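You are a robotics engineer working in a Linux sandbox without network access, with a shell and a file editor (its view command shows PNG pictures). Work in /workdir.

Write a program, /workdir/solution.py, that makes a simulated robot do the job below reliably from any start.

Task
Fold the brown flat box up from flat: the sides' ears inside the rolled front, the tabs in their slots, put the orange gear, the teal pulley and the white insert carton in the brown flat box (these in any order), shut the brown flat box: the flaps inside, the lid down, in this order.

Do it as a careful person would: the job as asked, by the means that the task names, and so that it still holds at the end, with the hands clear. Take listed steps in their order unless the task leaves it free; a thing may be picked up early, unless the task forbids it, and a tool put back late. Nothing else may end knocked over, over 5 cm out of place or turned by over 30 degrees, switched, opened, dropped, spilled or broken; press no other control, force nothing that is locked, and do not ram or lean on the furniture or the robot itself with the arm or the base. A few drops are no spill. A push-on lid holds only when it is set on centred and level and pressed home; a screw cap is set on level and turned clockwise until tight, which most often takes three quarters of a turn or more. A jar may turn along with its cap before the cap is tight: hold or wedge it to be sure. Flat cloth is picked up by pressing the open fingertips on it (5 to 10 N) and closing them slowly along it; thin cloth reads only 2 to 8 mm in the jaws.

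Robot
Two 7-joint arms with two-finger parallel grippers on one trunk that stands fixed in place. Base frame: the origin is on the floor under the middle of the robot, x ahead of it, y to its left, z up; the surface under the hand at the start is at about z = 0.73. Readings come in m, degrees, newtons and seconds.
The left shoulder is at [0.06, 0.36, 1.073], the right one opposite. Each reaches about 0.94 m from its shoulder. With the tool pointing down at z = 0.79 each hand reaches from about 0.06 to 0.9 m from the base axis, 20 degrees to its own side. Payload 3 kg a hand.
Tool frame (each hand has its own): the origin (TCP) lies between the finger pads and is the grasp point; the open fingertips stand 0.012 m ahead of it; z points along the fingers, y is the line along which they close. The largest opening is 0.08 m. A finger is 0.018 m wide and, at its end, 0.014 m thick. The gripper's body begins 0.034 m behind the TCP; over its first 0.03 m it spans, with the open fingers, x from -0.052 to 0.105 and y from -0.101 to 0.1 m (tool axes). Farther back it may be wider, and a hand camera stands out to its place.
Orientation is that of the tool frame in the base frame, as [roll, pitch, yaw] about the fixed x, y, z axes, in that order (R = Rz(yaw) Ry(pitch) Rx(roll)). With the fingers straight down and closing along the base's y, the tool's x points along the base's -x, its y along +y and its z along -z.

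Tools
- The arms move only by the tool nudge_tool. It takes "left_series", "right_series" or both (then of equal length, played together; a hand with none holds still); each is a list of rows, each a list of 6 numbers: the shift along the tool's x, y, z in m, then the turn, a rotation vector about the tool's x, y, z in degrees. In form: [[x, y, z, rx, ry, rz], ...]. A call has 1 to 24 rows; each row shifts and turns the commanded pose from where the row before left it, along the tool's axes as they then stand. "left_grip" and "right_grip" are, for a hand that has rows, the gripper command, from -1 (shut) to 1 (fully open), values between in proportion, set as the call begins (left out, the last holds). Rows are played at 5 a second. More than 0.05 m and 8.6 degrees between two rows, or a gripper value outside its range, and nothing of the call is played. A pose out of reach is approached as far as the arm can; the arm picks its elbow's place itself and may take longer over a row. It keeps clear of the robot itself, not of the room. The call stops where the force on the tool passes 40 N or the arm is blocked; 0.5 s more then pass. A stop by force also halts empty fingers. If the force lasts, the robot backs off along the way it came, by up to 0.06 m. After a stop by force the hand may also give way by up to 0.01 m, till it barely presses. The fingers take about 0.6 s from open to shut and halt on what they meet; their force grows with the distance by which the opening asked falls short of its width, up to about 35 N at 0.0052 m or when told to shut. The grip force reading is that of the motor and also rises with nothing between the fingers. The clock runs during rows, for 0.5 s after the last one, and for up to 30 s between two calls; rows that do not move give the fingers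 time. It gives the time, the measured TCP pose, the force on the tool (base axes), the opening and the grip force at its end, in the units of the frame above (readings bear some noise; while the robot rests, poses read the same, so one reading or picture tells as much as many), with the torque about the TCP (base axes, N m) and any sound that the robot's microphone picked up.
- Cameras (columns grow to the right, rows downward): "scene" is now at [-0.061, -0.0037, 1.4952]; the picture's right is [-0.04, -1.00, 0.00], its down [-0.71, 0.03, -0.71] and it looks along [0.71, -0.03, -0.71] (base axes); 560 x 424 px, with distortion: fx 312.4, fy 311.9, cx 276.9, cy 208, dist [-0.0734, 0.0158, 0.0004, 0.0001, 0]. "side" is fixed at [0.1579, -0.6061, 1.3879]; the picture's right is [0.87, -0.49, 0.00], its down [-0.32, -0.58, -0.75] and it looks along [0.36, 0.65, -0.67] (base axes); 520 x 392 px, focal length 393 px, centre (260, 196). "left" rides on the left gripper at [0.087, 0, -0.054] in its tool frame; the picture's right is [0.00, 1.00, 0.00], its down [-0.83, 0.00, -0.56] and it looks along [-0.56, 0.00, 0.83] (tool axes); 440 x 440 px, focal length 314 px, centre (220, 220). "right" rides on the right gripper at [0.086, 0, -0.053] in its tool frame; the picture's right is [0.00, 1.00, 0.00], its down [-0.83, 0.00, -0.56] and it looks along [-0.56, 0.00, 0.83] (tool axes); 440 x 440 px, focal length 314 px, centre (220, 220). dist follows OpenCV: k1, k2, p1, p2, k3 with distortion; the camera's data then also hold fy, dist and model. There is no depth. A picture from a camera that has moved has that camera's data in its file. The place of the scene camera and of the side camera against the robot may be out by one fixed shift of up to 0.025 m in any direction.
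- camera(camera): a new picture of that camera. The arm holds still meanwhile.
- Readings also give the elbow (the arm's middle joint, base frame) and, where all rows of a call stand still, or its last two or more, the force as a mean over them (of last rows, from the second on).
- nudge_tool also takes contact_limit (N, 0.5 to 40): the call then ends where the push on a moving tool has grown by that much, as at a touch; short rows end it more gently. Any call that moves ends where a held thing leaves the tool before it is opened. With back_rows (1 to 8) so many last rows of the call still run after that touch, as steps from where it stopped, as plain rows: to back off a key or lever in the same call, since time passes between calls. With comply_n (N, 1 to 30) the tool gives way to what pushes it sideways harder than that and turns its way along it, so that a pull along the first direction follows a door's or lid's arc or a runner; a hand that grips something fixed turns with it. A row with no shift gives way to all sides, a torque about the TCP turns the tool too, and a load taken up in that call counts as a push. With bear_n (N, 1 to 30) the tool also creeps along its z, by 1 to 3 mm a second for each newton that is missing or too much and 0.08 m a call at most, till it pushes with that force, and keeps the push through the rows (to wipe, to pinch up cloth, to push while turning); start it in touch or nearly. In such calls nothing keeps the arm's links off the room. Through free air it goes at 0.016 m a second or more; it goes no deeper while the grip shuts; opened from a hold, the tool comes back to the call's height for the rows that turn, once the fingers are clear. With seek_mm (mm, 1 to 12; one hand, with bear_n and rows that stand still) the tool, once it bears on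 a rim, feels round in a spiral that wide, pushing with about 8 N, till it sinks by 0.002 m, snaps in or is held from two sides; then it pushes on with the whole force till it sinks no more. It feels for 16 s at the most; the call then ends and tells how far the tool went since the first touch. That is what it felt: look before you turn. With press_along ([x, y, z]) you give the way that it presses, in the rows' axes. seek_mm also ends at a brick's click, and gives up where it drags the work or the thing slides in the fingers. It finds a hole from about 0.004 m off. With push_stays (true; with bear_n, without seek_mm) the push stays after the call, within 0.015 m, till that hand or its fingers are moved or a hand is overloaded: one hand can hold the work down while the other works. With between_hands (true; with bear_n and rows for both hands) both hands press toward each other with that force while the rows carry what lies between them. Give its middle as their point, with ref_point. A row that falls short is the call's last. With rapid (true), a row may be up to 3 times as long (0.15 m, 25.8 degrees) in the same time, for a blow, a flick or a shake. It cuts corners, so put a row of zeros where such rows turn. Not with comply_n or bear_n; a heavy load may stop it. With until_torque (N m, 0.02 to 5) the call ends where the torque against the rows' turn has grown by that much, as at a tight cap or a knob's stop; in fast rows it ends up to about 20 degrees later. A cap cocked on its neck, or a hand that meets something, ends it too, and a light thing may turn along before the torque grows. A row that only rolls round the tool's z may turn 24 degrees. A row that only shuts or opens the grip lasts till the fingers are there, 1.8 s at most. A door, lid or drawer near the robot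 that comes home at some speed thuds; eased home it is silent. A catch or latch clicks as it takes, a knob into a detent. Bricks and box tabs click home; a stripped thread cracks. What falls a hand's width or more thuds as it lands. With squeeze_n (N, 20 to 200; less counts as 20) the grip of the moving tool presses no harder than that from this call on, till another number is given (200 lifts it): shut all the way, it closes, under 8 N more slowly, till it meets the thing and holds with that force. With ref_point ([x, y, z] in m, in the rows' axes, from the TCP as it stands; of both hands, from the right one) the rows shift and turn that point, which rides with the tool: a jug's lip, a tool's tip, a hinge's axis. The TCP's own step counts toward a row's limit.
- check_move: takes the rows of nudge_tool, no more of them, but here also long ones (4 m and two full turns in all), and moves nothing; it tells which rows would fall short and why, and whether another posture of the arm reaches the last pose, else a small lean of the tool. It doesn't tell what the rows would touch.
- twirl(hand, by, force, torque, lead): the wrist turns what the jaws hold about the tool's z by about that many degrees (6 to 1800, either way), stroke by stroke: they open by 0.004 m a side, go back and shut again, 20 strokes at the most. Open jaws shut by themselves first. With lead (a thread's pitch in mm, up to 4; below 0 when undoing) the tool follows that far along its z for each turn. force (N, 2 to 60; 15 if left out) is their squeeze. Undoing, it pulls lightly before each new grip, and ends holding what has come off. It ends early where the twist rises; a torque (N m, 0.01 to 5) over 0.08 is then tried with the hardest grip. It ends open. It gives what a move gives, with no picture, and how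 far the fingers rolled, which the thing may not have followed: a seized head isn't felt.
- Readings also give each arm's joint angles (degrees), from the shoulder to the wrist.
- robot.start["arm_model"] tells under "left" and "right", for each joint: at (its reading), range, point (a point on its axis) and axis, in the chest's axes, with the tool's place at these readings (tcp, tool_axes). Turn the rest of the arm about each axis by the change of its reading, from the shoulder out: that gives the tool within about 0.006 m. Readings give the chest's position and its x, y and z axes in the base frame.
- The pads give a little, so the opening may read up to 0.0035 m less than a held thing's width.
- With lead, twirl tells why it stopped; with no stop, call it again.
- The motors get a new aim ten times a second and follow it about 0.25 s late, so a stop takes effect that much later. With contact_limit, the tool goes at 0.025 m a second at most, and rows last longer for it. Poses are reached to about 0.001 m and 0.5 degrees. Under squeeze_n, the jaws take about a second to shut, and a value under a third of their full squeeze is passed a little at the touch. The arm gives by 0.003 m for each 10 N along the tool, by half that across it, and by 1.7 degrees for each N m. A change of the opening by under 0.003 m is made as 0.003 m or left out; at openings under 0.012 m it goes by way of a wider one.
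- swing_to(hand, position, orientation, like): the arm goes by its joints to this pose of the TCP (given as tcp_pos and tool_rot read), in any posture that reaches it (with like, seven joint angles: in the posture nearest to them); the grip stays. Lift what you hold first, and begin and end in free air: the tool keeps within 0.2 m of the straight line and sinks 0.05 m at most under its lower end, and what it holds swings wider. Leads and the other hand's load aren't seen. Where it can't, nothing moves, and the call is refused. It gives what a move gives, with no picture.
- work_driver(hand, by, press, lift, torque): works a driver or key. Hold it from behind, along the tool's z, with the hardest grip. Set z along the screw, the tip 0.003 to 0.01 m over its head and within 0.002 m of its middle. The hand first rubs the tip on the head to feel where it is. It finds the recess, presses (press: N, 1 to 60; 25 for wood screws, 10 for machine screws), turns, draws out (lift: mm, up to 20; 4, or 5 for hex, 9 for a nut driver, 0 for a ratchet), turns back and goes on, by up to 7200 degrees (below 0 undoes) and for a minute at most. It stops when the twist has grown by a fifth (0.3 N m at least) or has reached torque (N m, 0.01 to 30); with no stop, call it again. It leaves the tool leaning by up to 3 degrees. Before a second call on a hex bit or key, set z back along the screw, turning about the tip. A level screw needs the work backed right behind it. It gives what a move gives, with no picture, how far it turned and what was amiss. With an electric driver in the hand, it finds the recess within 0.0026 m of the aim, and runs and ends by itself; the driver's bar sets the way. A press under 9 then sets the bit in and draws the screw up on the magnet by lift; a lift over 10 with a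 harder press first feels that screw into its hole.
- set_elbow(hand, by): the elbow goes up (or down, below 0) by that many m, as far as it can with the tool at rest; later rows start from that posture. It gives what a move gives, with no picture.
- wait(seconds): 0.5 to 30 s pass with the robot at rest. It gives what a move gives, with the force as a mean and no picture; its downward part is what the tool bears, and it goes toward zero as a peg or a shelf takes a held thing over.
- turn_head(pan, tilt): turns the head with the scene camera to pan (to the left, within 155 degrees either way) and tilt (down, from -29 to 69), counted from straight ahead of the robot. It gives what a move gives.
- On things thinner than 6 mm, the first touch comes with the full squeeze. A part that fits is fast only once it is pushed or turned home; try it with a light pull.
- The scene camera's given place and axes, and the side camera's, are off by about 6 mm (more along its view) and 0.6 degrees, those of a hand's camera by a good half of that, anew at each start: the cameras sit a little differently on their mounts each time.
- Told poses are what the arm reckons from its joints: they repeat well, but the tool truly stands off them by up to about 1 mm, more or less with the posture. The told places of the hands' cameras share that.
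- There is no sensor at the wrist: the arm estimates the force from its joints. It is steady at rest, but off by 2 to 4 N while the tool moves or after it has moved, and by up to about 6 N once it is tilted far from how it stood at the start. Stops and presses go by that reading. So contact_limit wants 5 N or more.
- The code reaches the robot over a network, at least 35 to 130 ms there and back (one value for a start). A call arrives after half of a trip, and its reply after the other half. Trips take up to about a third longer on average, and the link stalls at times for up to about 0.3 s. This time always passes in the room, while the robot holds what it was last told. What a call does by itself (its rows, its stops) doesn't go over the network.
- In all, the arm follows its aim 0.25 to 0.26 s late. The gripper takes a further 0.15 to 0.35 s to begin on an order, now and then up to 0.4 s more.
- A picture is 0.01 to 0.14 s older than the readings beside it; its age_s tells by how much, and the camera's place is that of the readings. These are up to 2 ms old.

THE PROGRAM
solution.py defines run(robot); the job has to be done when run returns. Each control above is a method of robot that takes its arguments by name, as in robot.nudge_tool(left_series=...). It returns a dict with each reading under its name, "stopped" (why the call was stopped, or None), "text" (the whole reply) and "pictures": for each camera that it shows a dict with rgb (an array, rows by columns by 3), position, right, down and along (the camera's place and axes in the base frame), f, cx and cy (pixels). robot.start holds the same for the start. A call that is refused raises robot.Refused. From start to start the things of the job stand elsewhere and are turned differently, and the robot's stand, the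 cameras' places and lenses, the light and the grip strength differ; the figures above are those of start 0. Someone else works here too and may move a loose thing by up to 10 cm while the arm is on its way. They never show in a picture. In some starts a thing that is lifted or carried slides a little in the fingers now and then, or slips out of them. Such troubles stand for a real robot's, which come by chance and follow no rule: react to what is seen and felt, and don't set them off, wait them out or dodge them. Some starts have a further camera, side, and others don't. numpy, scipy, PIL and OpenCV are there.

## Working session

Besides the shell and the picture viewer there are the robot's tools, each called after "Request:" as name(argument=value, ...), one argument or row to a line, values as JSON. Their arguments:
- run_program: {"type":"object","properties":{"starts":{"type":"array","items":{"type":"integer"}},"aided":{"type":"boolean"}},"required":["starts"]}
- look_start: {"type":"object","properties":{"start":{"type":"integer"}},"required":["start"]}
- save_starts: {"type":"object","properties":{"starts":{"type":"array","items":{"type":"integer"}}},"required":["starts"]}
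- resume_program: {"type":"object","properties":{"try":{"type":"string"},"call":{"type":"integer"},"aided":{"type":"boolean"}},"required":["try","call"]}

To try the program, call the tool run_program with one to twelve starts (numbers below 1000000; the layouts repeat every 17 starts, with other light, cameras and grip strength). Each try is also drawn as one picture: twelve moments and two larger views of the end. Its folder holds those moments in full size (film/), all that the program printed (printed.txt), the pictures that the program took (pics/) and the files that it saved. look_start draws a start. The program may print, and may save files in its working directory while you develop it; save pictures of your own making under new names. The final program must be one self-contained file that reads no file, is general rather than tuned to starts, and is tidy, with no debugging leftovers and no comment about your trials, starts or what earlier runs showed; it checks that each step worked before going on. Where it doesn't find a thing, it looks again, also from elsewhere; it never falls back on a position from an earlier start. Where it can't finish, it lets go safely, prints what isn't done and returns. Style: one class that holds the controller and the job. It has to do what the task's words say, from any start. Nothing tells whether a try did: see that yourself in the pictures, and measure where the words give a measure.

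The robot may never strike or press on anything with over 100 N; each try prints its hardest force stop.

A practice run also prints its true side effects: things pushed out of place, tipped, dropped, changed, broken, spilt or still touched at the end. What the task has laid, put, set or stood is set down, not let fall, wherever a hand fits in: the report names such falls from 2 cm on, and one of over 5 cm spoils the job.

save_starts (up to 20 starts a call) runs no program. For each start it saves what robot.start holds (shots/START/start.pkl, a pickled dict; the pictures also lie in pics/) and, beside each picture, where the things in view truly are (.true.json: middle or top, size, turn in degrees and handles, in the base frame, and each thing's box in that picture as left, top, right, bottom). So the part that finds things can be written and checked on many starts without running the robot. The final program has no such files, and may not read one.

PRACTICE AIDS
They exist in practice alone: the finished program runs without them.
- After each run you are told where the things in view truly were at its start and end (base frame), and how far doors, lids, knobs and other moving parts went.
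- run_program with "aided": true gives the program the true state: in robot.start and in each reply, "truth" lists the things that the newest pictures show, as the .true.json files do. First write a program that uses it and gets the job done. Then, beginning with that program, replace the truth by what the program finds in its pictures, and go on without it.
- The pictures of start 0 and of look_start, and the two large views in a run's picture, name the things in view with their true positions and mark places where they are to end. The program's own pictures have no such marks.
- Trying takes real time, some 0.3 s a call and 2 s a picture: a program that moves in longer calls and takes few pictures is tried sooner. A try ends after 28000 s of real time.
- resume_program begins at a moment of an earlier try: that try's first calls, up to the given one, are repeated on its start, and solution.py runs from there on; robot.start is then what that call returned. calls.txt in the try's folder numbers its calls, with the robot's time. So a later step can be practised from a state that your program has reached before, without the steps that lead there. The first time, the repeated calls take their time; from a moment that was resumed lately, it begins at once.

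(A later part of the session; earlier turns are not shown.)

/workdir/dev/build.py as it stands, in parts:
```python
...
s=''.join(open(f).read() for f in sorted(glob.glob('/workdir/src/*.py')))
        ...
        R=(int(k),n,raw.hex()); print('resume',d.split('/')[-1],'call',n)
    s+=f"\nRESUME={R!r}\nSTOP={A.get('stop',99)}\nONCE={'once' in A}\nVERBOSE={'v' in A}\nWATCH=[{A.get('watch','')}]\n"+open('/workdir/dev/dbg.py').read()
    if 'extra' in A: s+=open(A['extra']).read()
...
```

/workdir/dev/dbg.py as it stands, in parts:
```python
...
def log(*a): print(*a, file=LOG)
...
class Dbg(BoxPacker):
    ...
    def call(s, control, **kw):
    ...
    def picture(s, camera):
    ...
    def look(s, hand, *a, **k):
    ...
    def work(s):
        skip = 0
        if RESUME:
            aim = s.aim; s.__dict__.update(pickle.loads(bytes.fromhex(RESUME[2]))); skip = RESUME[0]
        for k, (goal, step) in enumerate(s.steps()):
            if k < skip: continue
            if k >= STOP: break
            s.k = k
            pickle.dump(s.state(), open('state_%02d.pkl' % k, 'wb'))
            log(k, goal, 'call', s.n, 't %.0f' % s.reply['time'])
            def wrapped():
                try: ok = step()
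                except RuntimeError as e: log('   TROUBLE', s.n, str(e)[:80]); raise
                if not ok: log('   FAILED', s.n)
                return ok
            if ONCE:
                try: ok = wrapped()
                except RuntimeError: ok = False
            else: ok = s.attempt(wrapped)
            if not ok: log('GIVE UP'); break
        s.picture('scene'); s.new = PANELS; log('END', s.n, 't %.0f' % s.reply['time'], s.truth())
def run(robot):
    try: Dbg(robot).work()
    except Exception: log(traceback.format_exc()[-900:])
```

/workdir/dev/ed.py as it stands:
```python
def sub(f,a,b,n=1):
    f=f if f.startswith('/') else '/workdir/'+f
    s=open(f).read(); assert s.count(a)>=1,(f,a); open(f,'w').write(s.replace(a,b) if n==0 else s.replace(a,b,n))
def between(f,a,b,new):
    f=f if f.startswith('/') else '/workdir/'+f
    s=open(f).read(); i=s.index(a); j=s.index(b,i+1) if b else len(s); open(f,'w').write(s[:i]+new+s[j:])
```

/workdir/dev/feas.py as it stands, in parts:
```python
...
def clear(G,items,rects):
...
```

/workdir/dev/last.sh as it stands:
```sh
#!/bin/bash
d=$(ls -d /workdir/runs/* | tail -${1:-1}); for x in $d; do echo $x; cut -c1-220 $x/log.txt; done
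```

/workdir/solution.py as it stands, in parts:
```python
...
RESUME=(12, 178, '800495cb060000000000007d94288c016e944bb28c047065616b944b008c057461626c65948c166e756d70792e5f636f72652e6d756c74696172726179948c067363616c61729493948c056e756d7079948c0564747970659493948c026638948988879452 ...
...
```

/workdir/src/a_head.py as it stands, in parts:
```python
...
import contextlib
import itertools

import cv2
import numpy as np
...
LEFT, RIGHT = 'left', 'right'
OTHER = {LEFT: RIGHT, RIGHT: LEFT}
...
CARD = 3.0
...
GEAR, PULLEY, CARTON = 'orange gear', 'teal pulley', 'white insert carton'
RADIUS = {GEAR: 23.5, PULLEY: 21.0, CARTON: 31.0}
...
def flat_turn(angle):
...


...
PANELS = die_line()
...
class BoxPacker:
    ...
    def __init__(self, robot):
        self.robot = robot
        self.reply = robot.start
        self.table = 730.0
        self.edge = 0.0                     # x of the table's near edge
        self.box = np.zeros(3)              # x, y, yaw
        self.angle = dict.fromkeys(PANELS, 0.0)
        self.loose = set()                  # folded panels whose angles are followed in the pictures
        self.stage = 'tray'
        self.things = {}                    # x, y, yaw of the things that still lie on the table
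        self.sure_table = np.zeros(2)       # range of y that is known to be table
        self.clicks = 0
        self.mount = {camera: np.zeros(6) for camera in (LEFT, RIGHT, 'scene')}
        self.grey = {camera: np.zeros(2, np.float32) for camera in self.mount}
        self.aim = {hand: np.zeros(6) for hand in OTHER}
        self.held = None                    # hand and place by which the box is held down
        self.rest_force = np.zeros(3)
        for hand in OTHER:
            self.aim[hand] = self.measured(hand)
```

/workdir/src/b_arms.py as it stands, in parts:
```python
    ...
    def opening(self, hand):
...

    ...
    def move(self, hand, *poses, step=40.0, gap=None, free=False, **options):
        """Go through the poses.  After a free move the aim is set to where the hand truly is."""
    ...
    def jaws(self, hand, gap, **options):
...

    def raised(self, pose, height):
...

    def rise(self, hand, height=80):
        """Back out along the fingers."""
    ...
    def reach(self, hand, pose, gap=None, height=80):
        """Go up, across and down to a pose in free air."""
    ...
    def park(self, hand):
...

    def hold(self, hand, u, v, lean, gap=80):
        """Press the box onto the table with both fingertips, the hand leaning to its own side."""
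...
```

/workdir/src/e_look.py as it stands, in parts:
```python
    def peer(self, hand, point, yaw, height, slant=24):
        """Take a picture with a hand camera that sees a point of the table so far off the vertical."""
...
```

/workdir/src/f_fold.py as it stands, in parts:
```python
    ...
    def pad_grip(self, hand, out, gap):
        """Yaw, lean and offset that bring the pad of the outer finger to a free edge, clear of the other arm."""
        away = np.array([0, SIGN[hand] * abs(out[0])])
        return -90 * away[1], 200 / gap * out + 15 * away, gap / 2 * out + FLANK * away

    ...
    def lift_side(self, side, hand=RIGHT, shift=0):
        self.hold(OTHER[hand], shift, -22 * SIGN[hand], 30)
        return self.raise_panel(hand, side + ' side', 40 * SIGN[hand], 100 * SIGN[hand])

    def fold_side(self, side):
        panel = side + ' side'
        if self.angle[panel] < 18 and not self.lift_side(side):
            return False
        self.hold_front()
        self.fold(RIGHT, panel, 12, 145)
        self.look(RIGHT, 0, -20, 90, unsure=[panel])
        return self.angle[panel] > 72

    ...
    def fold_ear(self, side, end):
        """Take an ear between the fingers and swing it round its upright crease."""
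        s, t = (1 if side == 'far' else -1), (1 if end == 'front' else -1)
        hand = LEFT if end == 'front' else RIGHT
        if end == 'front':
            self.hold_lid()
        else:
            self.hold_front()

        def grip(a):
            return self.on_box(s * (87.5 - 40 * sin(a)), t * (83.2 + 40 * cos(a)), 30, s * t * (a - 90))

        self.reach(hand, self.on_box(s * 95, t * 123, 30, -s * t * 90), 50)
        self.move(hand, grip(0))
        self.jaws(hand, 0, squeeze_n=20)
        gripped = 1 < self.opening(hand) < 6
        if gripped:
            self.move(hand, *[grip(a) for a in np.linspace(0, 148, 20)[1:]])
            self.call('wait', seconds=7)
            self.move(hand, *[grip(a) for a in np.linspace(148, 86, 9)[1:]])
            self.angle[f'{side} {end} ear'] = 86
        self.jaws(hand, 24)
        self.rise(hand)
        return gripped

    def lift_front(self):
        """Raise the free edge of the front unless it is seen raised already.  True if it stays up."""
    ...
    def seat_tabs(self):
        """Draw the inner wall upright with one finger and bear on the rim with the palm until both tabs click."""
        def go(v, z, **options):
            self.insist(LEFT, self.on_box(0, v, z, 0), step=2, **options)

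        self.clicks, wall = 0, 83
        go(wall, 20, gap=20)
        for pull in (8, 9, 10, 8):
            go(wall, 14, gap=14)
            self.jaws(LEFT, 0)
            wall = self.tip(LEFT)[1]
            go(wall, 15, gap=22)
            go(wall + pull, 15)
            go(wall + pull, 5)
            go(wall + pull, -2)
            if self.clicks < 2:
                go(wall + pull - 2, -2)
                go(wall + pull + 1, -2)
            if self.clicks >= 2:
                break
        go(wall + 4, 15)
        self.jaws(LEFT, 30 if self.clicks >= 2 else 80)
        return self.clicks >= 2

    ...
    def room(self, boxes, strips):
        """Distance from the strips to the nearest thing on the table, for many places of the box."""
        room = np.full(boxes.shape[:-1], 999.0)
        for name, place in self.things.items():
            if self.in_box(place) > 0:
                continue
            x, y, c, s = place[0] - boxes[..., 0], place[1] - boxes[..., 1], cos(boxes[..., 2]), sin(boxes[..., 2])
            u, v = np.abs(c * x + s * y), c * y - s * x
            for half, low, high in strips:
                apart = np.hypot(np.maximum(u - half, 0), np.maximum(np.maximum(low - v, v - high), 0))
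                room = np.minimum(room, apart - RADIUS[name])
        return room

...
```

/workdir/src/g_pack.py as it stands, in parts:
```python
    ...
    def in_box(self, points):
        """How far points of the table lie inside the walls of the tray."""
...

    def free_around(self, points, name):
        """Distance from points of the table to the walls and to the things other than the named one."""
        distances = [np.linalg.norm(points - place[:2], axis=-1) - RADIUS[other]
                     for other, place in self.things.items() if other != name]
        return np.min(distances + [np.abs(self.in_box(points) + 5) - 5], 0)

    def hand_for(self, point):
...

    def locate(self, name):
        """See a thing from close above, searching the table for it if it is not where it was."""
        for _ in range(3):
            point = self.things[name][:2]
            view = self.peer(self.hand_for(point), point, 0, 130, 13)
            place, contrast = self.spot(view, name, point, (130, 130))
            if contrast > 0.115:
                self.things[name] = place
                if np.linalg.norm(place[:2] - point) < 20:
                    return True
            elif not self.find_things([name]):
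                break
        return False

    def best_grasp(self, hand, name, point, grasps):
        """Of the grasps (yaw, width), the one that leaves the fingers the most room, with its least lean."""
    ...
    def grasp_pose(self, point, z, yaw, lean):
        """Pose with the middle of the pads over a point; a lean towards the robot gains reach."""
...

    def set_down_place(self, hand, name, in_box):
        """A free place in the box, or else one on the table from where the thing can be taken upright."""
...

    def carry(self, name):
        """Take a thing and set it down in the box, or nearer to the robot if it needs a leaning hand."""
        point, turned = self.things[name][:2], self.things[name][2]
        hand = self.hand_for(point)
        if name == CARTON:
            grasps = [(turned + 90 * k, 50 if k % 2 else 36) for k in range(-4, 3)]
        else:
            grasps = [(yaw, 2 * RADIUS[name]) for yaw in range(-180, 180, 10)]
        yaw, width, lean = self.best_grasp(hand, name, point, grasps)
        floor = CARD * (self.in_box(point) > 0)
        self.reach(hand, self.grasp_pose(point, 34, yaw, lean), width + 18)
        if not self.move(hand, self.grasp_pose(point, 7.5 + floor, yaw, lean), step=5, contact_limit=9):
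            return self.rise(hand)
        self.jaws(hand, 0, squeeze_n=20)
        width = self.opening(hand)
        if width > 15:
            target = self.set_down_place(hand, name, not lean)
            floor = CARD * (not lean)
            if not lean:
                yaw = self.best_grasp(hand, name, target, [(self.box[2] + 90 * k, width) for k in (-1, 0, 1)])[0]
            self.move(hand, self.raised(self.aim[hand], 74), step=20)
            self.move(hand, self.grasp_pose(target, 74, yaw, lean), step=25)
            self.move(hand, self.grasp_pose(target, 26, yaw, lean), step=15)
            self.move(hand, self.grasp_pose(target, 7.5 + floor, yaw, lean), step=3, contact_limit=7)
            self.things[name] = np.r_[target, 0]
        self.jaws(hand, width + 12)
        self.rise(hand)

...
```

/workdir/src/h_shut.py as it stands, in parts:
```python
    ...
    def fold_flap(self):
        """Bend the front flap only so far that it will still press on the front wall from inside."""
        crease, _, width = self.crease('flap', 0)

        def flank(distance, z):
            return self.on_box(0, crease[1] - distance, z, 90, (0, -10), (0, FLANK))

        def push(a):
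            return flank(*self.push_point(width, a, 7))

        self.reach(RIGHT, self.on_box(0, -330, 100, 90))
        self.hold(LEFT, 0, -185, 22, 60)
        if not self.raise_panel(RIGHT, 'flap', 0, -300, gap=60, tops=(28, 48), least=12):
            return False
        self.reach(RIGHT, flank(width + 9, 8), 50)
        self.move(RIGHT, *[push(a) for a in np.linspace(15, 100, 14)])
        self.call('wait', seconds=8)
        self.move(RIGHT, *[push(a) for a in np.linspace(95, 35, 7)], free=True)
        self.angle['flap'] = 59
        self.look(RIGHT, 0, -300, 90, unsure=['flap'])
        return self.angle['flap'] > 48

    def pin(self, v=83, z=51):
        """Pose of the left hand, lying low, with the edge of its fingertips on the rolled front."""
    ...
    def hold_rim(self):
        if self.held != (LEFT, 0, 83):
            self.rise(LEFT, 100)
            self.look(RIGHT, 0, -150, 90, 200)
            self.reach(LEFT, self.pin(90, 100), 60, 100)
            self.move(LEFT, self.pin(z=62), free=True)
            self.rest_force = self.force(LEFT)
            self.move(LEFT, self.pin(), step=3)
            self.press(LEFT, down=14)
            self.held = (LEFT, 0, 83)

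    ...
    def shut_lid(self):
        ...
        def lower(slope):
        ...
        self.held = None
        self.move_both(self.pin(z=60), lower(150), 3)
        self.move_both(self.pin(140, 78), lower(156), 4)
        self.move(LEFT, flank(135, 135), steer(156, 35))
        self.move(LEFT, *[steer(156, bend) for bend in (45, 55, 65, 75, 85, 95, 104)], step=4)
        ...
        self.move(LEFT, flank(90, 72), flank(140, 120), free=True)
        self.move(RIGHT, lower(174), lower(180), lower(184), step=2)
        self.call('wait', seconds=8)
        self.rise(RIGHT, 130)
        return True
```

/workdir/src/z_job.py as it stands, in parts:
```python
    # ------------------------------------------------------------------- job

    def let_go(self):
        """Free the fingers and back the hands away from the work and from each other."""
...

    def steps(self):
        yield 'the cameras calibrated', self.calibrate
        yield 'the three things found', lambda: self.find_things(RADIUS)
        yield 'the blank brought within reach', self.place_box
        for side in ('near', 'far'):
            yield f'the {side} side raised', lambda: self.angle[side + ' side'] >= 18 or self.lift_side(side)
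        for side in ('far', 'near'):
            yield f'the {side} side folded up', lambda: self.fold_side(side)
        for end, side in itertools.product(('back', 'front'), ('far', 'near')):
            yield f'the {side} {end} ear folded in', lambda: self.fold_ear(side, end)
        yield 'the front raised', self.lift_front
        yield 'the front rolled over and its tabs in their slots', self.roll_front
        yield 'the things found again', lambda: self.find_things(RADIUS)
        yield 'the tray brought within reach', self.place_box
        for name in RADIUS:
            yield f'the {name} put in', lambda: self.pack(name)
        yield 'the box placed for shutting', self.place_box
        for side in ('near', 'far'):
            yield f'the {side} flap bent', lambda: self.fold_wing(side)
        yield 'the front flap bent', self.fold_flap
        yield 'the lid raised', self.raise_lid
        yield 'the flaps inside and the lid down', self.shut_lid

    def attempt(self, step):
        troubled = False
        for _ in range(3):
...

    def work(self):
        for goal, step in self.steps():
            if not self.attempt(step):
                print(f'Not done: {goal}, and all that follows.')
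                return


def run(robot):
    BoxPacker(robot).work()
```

```bash
cd /workdir && python3 - <<'E'
exec(open('/workdir/dev/ed.py').read())
sub('src/f_fold.py',"for pull in (8, 9, 10, 8):","for pull in (11, 10, 12, 9, 13):")
between('src/g_pack.py',"    def carry(",None,'''    def take(self, hand, name):
        """Grip a thing where it was last seen.  Gives the yaw and lean of the hand, or None if the grip is amiss."""
        point, turned = self.things[name][:2], self.things[name][2]
        if name == CARTON:
            grasps = [(turned + 90 * k, 50 if k % 2 else 36) for k in range(-4, 3)]
        else:
            grasps = [(yaw, 2 * RADIUS[name]) for yaw in range(-180, 180, 10)]
        yaw, width, lean = self.best_grasp(hand, name, point, grasps)
        self.reach(hand, self.grasp_pose(point, 34, yaw, lean), width + 18)
        if self.move(hand, self.grasp_pose(point, 7 + CARD * (self.in_box(point) > 0), yaw, lean), step=5, contact_limit=9):
            self.jaws(hand, 0, squeeze_n=20 if name == CARTON else 200)
            if abs(self.opening(hand) + 1 - width) < 4:
                return yaw, lean
            self.jaws(hand, width + 18)
        return None

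    def carry(self, name):
        """Set a thing down in the box (True), or nearer to the robot if it needs a leaning hand."""
        hand = self.hand_for(self.things[name][:2])
        grasp = self.take(hand, name)
        if grasp is None:
            return False
        (yaw, lean), width = grasp, self.opening(hand)
        target = self.set_down_place(hand, name, not lean)
        if not lean:
            yaw = self.best_grasp(hand, name, target, [(self.box[2] + 90 * k, width) for k in (-1, 0, 1)])[0]
        try:
            self.move(hand, self.raised(self.aim[hand], 72), step=20)
            self.move(hand, self.grasp_pose(target, 72, yaw, lean), step=25)
            self.move(hand, self.grasp_pose(target, 24, yaw, lean), step=15)
            self.move(hand, self.grasp_pose(target, 7 + CARD * (not lean), yaw, lean), step=3, contact_limit=7)
        except RuntimeError as stop:
            if 'left the tool' not in str(stop):
                raise
            self.things[name][:2] = self.aim[hand][:2]
            return False
        self.things[name] = np.r_[target, 0]
        self.jaws(hand, width + 12)
        return not lean

    def pack(self, name):
        """True once the thing has been set down in the box and is seen there, clear of where the flaps go."""
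        set_down = False
        for _ in range(7):
            if not self.locate(name):
                return False
            if set_down and self.in_box(self.things[name]) > min(RADIUS[name], 25) + 8:
                return True
            set_down = self.carry(name)
        return False

''')
sub('src/g_pack.py',"""            view = self.peer(self.hand_for(point), point, 0, 130, 13)
""","""            hand = self.hand_for(point)
            self.rise(hand)
            if self.opening(hand) < 50:
                self.jaws(hand, 70)
            view = self.peer(hand, point, 0, 130, 13)
""")
sub('src/g_pack.py',"""            self.rise(hand)
            if self.opening(hand) < 50:
                self.jaws(hand, 70)
""","")
E
python3 dev/build.py resume=058_start3:15 watch=22,23 once
```

```text
resume 058_start3 call 263
```

Request:
resume_program(
  try="058_start3",
  call=263,
  aided=true,
)

```text
start 3: the program ran to its end; ended at 787 s after 229 calls; force stops 0; side effects: none; picture: runs/059_start3/film.png
truly, at the start (base frame, m): brown flat box middle [0.608, -0.079, 0.731], turned 143.0 degrees; orange gear middle [0.515, 0.188, 0.741], turned -88.0 degrees; brown flat box inside top [0.607, -0.08, 0.733], turned 143.0 degrees; teal pulley middle [0.63, 0.188, 0.74], turned 60.0 degrees; white insert carton middle [0.724, 0.17, 0.74], turned -111.0 degrees; brown flat box back wall middle [0.541, -0.169, 0.731], turned to -0.0 degrees (shut 90.0, open 0.0); brown flat box lid middle [0.476, -0.254, 0.731], turned to -0.0 degrees (shut 90.0, open 0.0); brown flat box right back ear middle [0.452, -0.101, 0.731], turned to 0.0 degrees (shut 90.0, open 0.0); brown flat box right lid wing middle [0.393, -0.196, 0.731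], turned to 0.0 degrees (shut 90.0, open 0.0); brown flat box left back ear middle [0.63, -0.236, 0.731], turned to 0.0 degrees (shut 90.0, open 0.0); brown flat box left lid wing middle [0.556, -0.318, 0.731], turned to 0.0 degrees (shut 90.0, open 0.0); brown flat box right side middle [0.519, -0.012, 0.731], turned to 0.0 degrees (shut 90.0, open 0.0); brown flat box left side middle [0.698, -0.146, 0.731], turned to -0.0 degrees (shut 90.0, open 0.0); brown flat box lid flap middle [0.415, -0.336, 0.731], turned to 0.0 degrees (shut 90.0, open 0.0); brown flat box front wall middle [0.676, 0.011, 0.731], turned to -0.0 degrees (shut 90.0, open 0.0); brown flat box right front ear middle [0.586, 0.078, 0.731], turned to -0.0 degrees (shut 90.0, open 0.0)
truly, at the end (base frame, m): brown flat box middle [0.61, -0.041, 0.731], turned 179.0 degrees; orange gear middle [0.577, -0.065, 0.744], turned -60.0 degrees; brown flat box inside top [0.61, -0.043, 0.733], turned 179.0 degrees; teal pulley middle [0.644, -0.067, 0.743], turned 88.0 degrees; white insert carton middle [0.617, -0.013, 0.743], turned -91.0 degrees; brown flat box wall top middle [0.612, 0.042, 0.783], turned to 79.6 degrees (shut 90.0, open 0.0); brown flat box front wall middle [0.612, 0.046, 0.757], turned to 89.5 degrees (shut 90.0, open 0.0); brown flat box lid middle [0.61, -0.048, 0.779], turned to 94.6 degrees (shut 90.0, open 0.0); brown flat box back wall middle [0.609, -0.129, 0.757], turned to 87.7 degrees (shut 90.0, open 0.0); brown flat box inner wall middle [0.612, 0.039, 0.759], turned to 99.5 degrees (shut 90.0, open 0.0); brown flat box lid flap middle [0.612, 0.034, 0.755], turned to 85.2 degrees (shut 90.0, open 0.0); brown flat box right back ear middle [0.551, -0.123, 0.757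], turned to 89.5 degrees (shut 90.0, open 0.0); brown flat box right front ear middle [0.555, 0.043, 0.757], turned to 89.6 degrees (shut 90.0, open 0.0); brown flat box left front ear middle [0.669, 0.041, 0.757], turned to 89.6 degrees (shut 90.0, open 0.0); brown flat box left back ear middle [0.667, -0.126, 0.757], turned to 89.8 degrees (shut 90.0, open 0.0); brown flat box right lid wing middle [0.529, -0.044, 0.759], turned to 91.4 degrees (shut 90.0, open 0.0)
truly, parts that move: brown flat box back wall turns from 90 (shut) to 0 (open) degrees: -0 at the start, -0.4 to 90.5 on the way, 87.7 at the end; brown flat box lid turns from 90 (shut) to 0 (open) degrees: -0 at the start, -0.6 to 94.6 on the way, 94.6 at the end; brown flat box right back ear turns from 90 (shut) to 0 (open) degrees: 0 at the start, 0 to 90.1 on the way, 89.5 at the end; brown flat box right lid wing turns from 90 (shut) to 0 (open) degrees: 0 at the start, 0 to 154.5 on the way, 91.4 at the end; brown flat box left back ear turns from 90 (shut) to 0 (open) degrees: 0 at the start, 0 to 90.1 on the way, 89.8 at the end; brown flat box left lid wing turns from 90 (shut) to 0 (open) degrees: 0 at the start, 0 to 156.1 on the way, 92 at the end; brown flat box right side turns from 90 (shut) to 0 (open) degrees: 0 at the start, 0 to 90 on the way, 89.9 at the end; brown flat box left side turns from 90 (shut) to 0 (open) degrees: -0 at the start, -0 to 89.7 on the way, 89.7 at the end
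```

```bash
cd /workdir && dev/last.sh
```

```text
/workdir/runs/059_start3
15 the orange gear put in call 263 t 450
   spot 266 oran [515. 188.   0.] 0.29 [0. 0.] (-88.0, 0, 0.73)
   grasp 267 left [515. 188.] [-30.  47.   0.]
   grasp 271 left [576.2 -79.3] [-1.  45.2  0. ]
   spot 280 oran [577.2 -77.3   0. ] 0.25 [-0.8  0.7] (-59.0, 0, 0.733)
16 the teal pulley put in call 280 t 470
   spot 283 teal [630. 188.   0.] 0.49 [0. 0.] (60.0, 0, 0.73)
   grasp 284 left [630. 188.] [-30.  42.   0.]
   grasp 288 left [642.1 -80.5] [-1.  40.6  0. ]
   spot 297 teal [645.1 -78.5   0. ] 0.54 [ 1.1 -0.5] (89.0, 0, 0.733)
17 the white insert carton put in call 297 t 491
   spot 300 whit [725. 170.  68.] 0.51 [1. 0.] (-111.0, 0, 0.73)
   grasp 301 left [725. 170.] [-22.  50.   0.]
   spot 310 whit [709. 169.  38.] 0.05 [ 37. -19.] (-104.0, 0, 0.73)
   spot 312 whit [672. 186.  74.] 0.36 [ 0. -2.] (-104.0, 0, 0.73)
   spot 315 whit [674. 189.  74.] 0.49 [2. 1.] (-104.0, 0, 0.73)
   grasp 316 left [674. 189.] [-106.   36.    0.]
   grasp 320 left [615.1 -24.9] [-91.   35.1   0. ]
   spot 329 whit [618.1 -25.9  88. ] 0.64 [2.1 0.1] (-90.0, 0, 0.733)
18 the box placed for shutting call 329 t 534
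   plan [609.6 -51.9  -1. ] -> None edge 444
19 the near flap bent call 329 t 534
   look 338 r 1.00 [612.8 -52.2  -0.8] err [ 1.8  1.8 -0.8] RI 84/80
   look 355 r 1.00 [611.8 -51.7  -0.4] err [ 1.8  1.3 -0.4] nw 30/28 RI 84/80
   look 363 r 1.00 [611.8 -51.8  -0.4] err [ 2.8  1.2 -0.4] nw 92/92 RI 84/80
20 the far flap bent call 363 t 598
   look 365 r 1.00 [611.6 -51.9  -0.4] err [ 2.6  1.1 -0.4] RI 84/80
   look 381 r 1.00 [612.  -52.2  -1.1] err [ 2.   1.8 -1.1] fw 31/31 RI 84/80
   look 389 r 1.00 [612.7 -52.6  -1.2] err [ 2.7  1.4 -1.2] fw 93/93 RI 84/80
21 the front flap bent call 389 t 648
   look 400 r 1.00 [612.9 -48.8  -1.1] err [ 2.9  2.2 -1.1] RI 84/80
   look 418 r 1.00 [613.1 -48.9  -1.1] err [ 3.1  2.1 -1.1] FL 17/17 RI 84/80
   look 426 r 0.97 [612.6 -47.6  -1. ] err [ 2.6  3.4 -1. ] FL 58/60 RI 84/80
22 the lid raised call 426 t 710
    . 427 [-4 -1  0] t0 nw=92 fw=93 FL=60 ns=90
    . 429 [-4 -1  0] t0 
   look 431 r 1.00 [610.  -48.1  -1.4] err [ 1.   0.9 -0.4] RI 84/80
    . 432 [-1 -1  0] t0 
    . 434 l [-1 77 70] [2 0 1] g60.0/0 [-1 -1  0] t0 
    . 436 l [ 0 78 62] [ 0 -1 12] g60.0/0 [-1 -1  0] t0 
    . 438 l [ 0 78 62] [ 0  1 15] g60.0/0 [-1 -1  0] t0 
    . 440 r [   0 -335   82] [0 0 0] g29.9/0 [-1 -1  0] t0 
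    . 442 r [   0 -334   74] [1 0 1] g29.9/0 [-1 -1  0] t0 
    . 444 r [   1 -309   21] [-1  0  1] g29.9/0 [-1 -1  0] t0 
    . 446 r [   0 -310   20] [-2 -3  0] g2.9/36 [-1 -1  0] t0 FL=65
    . 448 [ 0 -2  1] t0 FL=56 LI=14
    . 450 [ 0 -2  1] t0 
    . 452 [ 0 -2  1] t0 FL=62 LI=3
    . 454 [ 0 -2  1] t0 LI=1
    . 456 [ 0 -2  1] t0 FL=60
23 the flaps inside and the lid down call 457 t 743
    . 458 r [   0 -289   42] [-1 -1  0] g0.0/28 [ 0 -2  1] t0 
    . 460 [ 0 -2  1] t0 LI=42 BA=90
    . 462 [ 0 -1  1] t0 LI=48 nbe=90
    . 464 r [ -1 -60  79] [ 1 -1  1] g80.0/0 [ 0 -1  1] t0 LI=50 fbe=90
    . 466 r [  1 -57  72] [ 0 -7  6] g80.0/0 [ 0 -1  1] t0 LI=55
    . 468 l [ 0 77 67] [2 0 0] g60.0/0 r [ -1 -52  68] [ 1 -1  2] g80.0/0 [-1  5  0] t0 LI=57
    . 470 l [  0 134  85] [ 3 -1  1] g60.0/0 r [  0 -48  62] [ 1 -2  1] g80.0/0 [-1  9  0] t0 LI=62
    . 472 r [ -1 -48  61] [ 0 -1  2] g80.0/0 [0 9 0] t0 FL=68
    . 474 l [ 1 75 89] [1 3 0] g60.0/0 r [  0 -48  62] [-1 -4  1] g80.0/0 [ 0 10  0] t0 FL=113 BA=87 LI=65
    . 476 l [ 0 77 78] [1 1 1] g60.0/0 r [  0 -48  59] [-1 -2  1] g80.0/0 [ 0 10  0] t0 LI=71
    . 478 l [ 1 79 70] [1 2 2] g60.0/0 r [  0 -48  57] [-1 -2  1] g80.0/0 [ 0 10  0] t0 LI=75
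    . 480 l [ 1 80 62] [1 1 2] g60.0/0 r [  0 -47  55] [-1 -2  2] g80.0/0 [ 0 10  0] t0 LI=78
    . 482 l [ 1 82 62] [1 2 1] g60.0/0 r [ -1 -47  52] [-1 -3  3] g80.0/0 [0 7 0] t0 LI=81
    . 484 r [ -1 -46  51] [-1  0  1] g80.0/0 [0 8 0] t0 FL=92
    . 486 r [  0 -48  43] [-1 -1  5] g80.0/0 [0 7 0] t0 LI=94 fs=90
    . 488 r [  0 -48  43] [-1 -1  5] g80.0/0 [0 7 0] t0 
    . 490 [0 7 0] t0 
END 492 t 787 err [ 0.  -7.1 -0.4] RI 84/80 FR 90/90 LI 25/95 BA 50/88 iw 96/100 nbe 86/90 nfe 90/90 ffe 90/90 fbe 86/90 nw 92/91 fw 92/92
```

View /workdir/runs/059_start3/film.png

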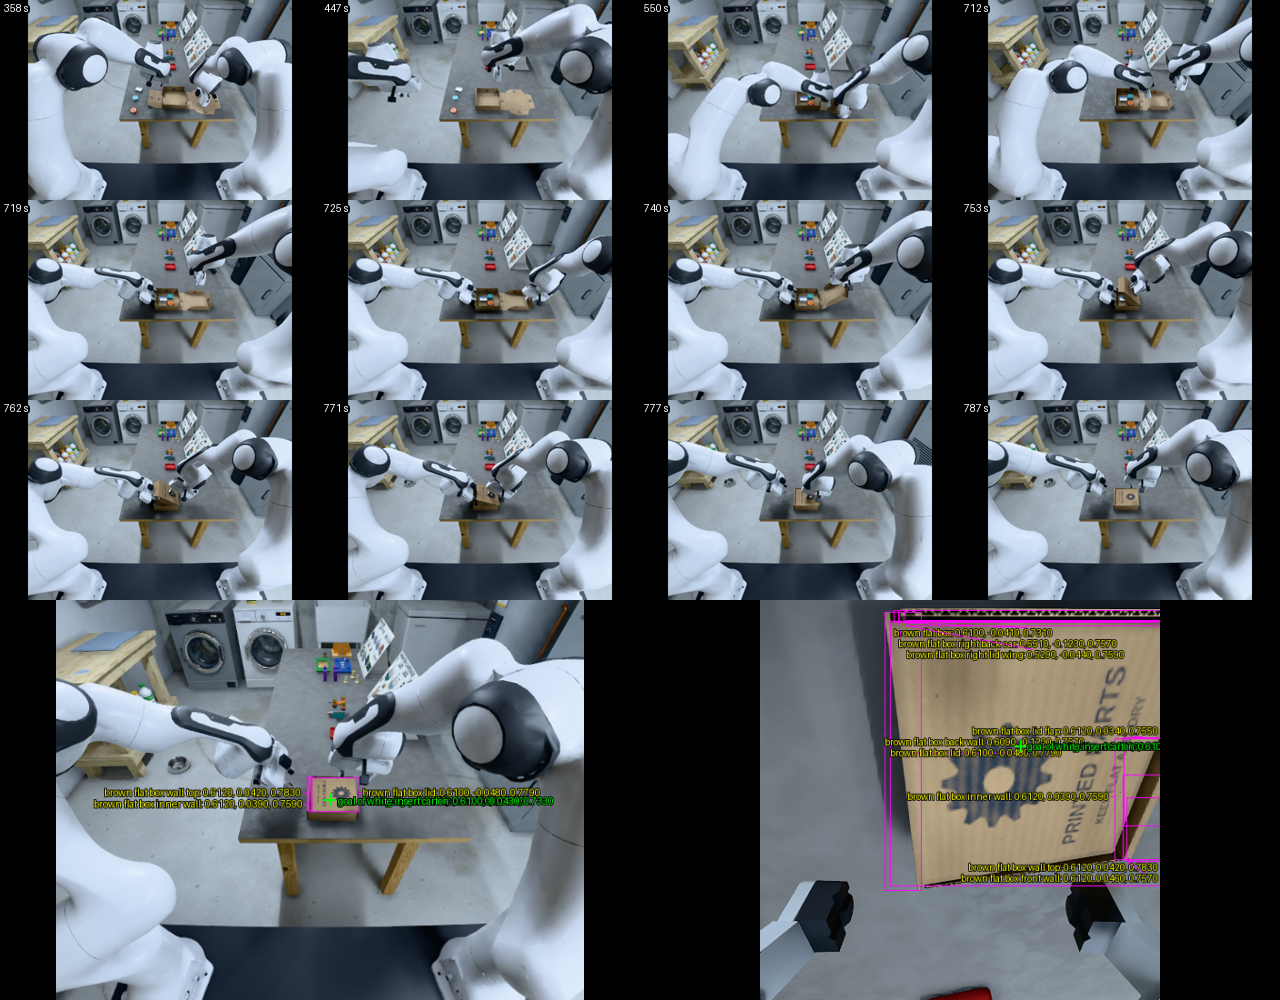

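```bash
cd /workdir && mkdir -p bak && cp -r src bak/src_059
python3 dev/clr.py 059 25; ls runs/059_start3/film
```

```text
059_start3 19:1 l5-l5@341 20:3 l6-l5@369 21:1 hand-hand@412 22:3 l7-hand@429
00_358s.png
01_447s.png
02_550s.png
03_712s.png
04_719s.png
05_725s.png
06_740s.png
07_753s.png
08_762s.png
09_771s.png
10_777s.png
11_787s.png
```

```bash
cd /workdir && python3 - <<'E'
exec(open('/workdir/dev/ed.py').read())
sub('src/f_fold.py',"200 / gap * out + 15 * away","200 / gap * out + 22 * away")
sub('src/h_shut.py',"gap=60, tops=(28, 48)","gap=32, tops=(28, 48)")
sub('src/h_shut.py',"""            self.rise(LEFT, 100)
            self.look(RIGHT, 0, -150, 90, 200)
            self.reach(LEFT, self.pin(90, 100), 60, 100)
""","""            self.reach(LEFT, self.pin(110, 100), 60, 100)
            self.look(RIGHT, 0, -150, 90, 240)
""")
sub('src/h_shut.py',"""        self.move(RIGHT, lower(174), lower(180), lower(184), step=2)
        self.call('wait', seconds=8)
        self.rise(RIGHT, 130)
        return True
""","""        self.move(RIGHT, lower(174), lower(179), lower(182), step=2)
        self.call('wait', seconds=8)
        self.rise(RIGHT, 260)
        return self.lid_is_down()

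    def lid_is_down(self):
        self.park(LEFT)
        self.angle.update(back=88, lid=92, flap=85)
        self.loose.clear()
        self.look(RIGHT, 0, -10, 0, 260, unsure=['lid', 'back'])
        return self.angle['back'] > 80 and self.angle['back'] + self.angle['lid'] > 174
""")
# packed things ride with the box
sub('src/a_head.py',"        self.sure_table =","        self.packed = {}                    # u, v of the things in the box\n        self.sure_table =")
sub('src/f_fold.py',"""            if self.in_box(place) > 0:
                continue
""","")
between('src/g_pack.py',"        distances = [","        return np.min(distances",'''        places = {other: self.box[:2] + flat_turn(self.box[2]) @ place for other, place in self.packed.items()}
        distances = [np.linalg.norm(points - place[:2], axis=-1) - RADIUS[other]
                     for other, place in {**self.things, **places}.items() if other != name]
''')
sub('src/g_pack.py',"""+ 8:
                return True
""","""+ 8:
                self.packed[name] = (self.things.pop(name)[:2] - self.box[:2]) @ flat_turn(self.box[2])
                return True
""")
between('src/z_job.py',"    def work(self):","def run(robot)",'''    def work(self):
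        goals, steps = zip(*self.steps())
        for done, step in enumerate(steps):
            if not self.attempt(step):
                self.let_go()
                print('Not done:', '; '.join(goals[done:]))
                break
        for hand in OTHER:
            with contextlib.suppress(RuntimeError):
                self.park(hand)


''')
between('src/z_job.py',"    def steps(self):","    def attempt",'''    def steps(self):
        yield 'the cameras calibrated', self.calibrate
        yield 'the three things found', partial(self.find_things, RADIUS)
        yield 'the blank brought within reach', self.place_box
        for side in ('near', 'far'):
            yield f'the {side} side raised', partial(self.lift_side, side)
        for side in ('far', 'near'):
            yield f'the {side} side folded up', partial(self.fold_side, side)
        for end, side in itertools.product(('back', 'front'), ('far', 'near')):
            yield f'the {side} {end} ear folded in', partial(self.fold_ear, side, end)
        yield 'the front raised', self.lift_front
        yield 'the front rolled over and its tabs in their slots', self.roll_front
        yield 'the things found again', partial(self.find_things, RADIUS)
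        yield 'the tray brought within reach', self.place_box
        for name in RADIUS:
            yield f'the {name} put in', partial(self.pack, name)
        yield 'the box placed for shutting', self.place_box
        for side in ('near', 'far'):
            yield f'the {side} flap bent', partial(self.fold_wing, side)
        yield 'the front flap bent', self.fold_flap
        yield 'the lid raised', self.raise_lid
        yield 'the flaps inside and the lid down', self.shut_lid

''')
sub('src/a_head.py',"import itertools\n","import itertools\nfrom functools import partial\n")
sub('src/f_fold.py',"""        self.hold(OTHER[hand], shift, -22""","""        if self.angle[side + ' side'] >= 18:
            return True
        self.hold(OTHER[hand], shift, -22""")
sub('src/f_fold.py',"if self.angle[panel] < 18 and not self.lift_side(side):","if not self.lift_side(side):")
sub('src/z_job.py',"    # ------------------------------------------------------------------- job","\n    # ------------------------------------------------------------------- job")
sub('dev/dbg.py',"        s.picture('scene'); s.new = PANELS;","        if k == 23 and ok:\n            s.picture('scene'); log('   shut', s.T['lid']['now'] if 'lid' in s.T else None); s.call('wait', seconds=20)\n        s.picture('scene'); s.new = PANELS;")
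sub('dev/dbg.py',"s.__dict__.update(pickle.loads(bytes.fromhex(RESUME[2])));","s.__dict__.update(pickle.loads(bytes.fromhex(RESUME[2])));")
E
python3 dev/build.py && nproc
```

```text
2
```

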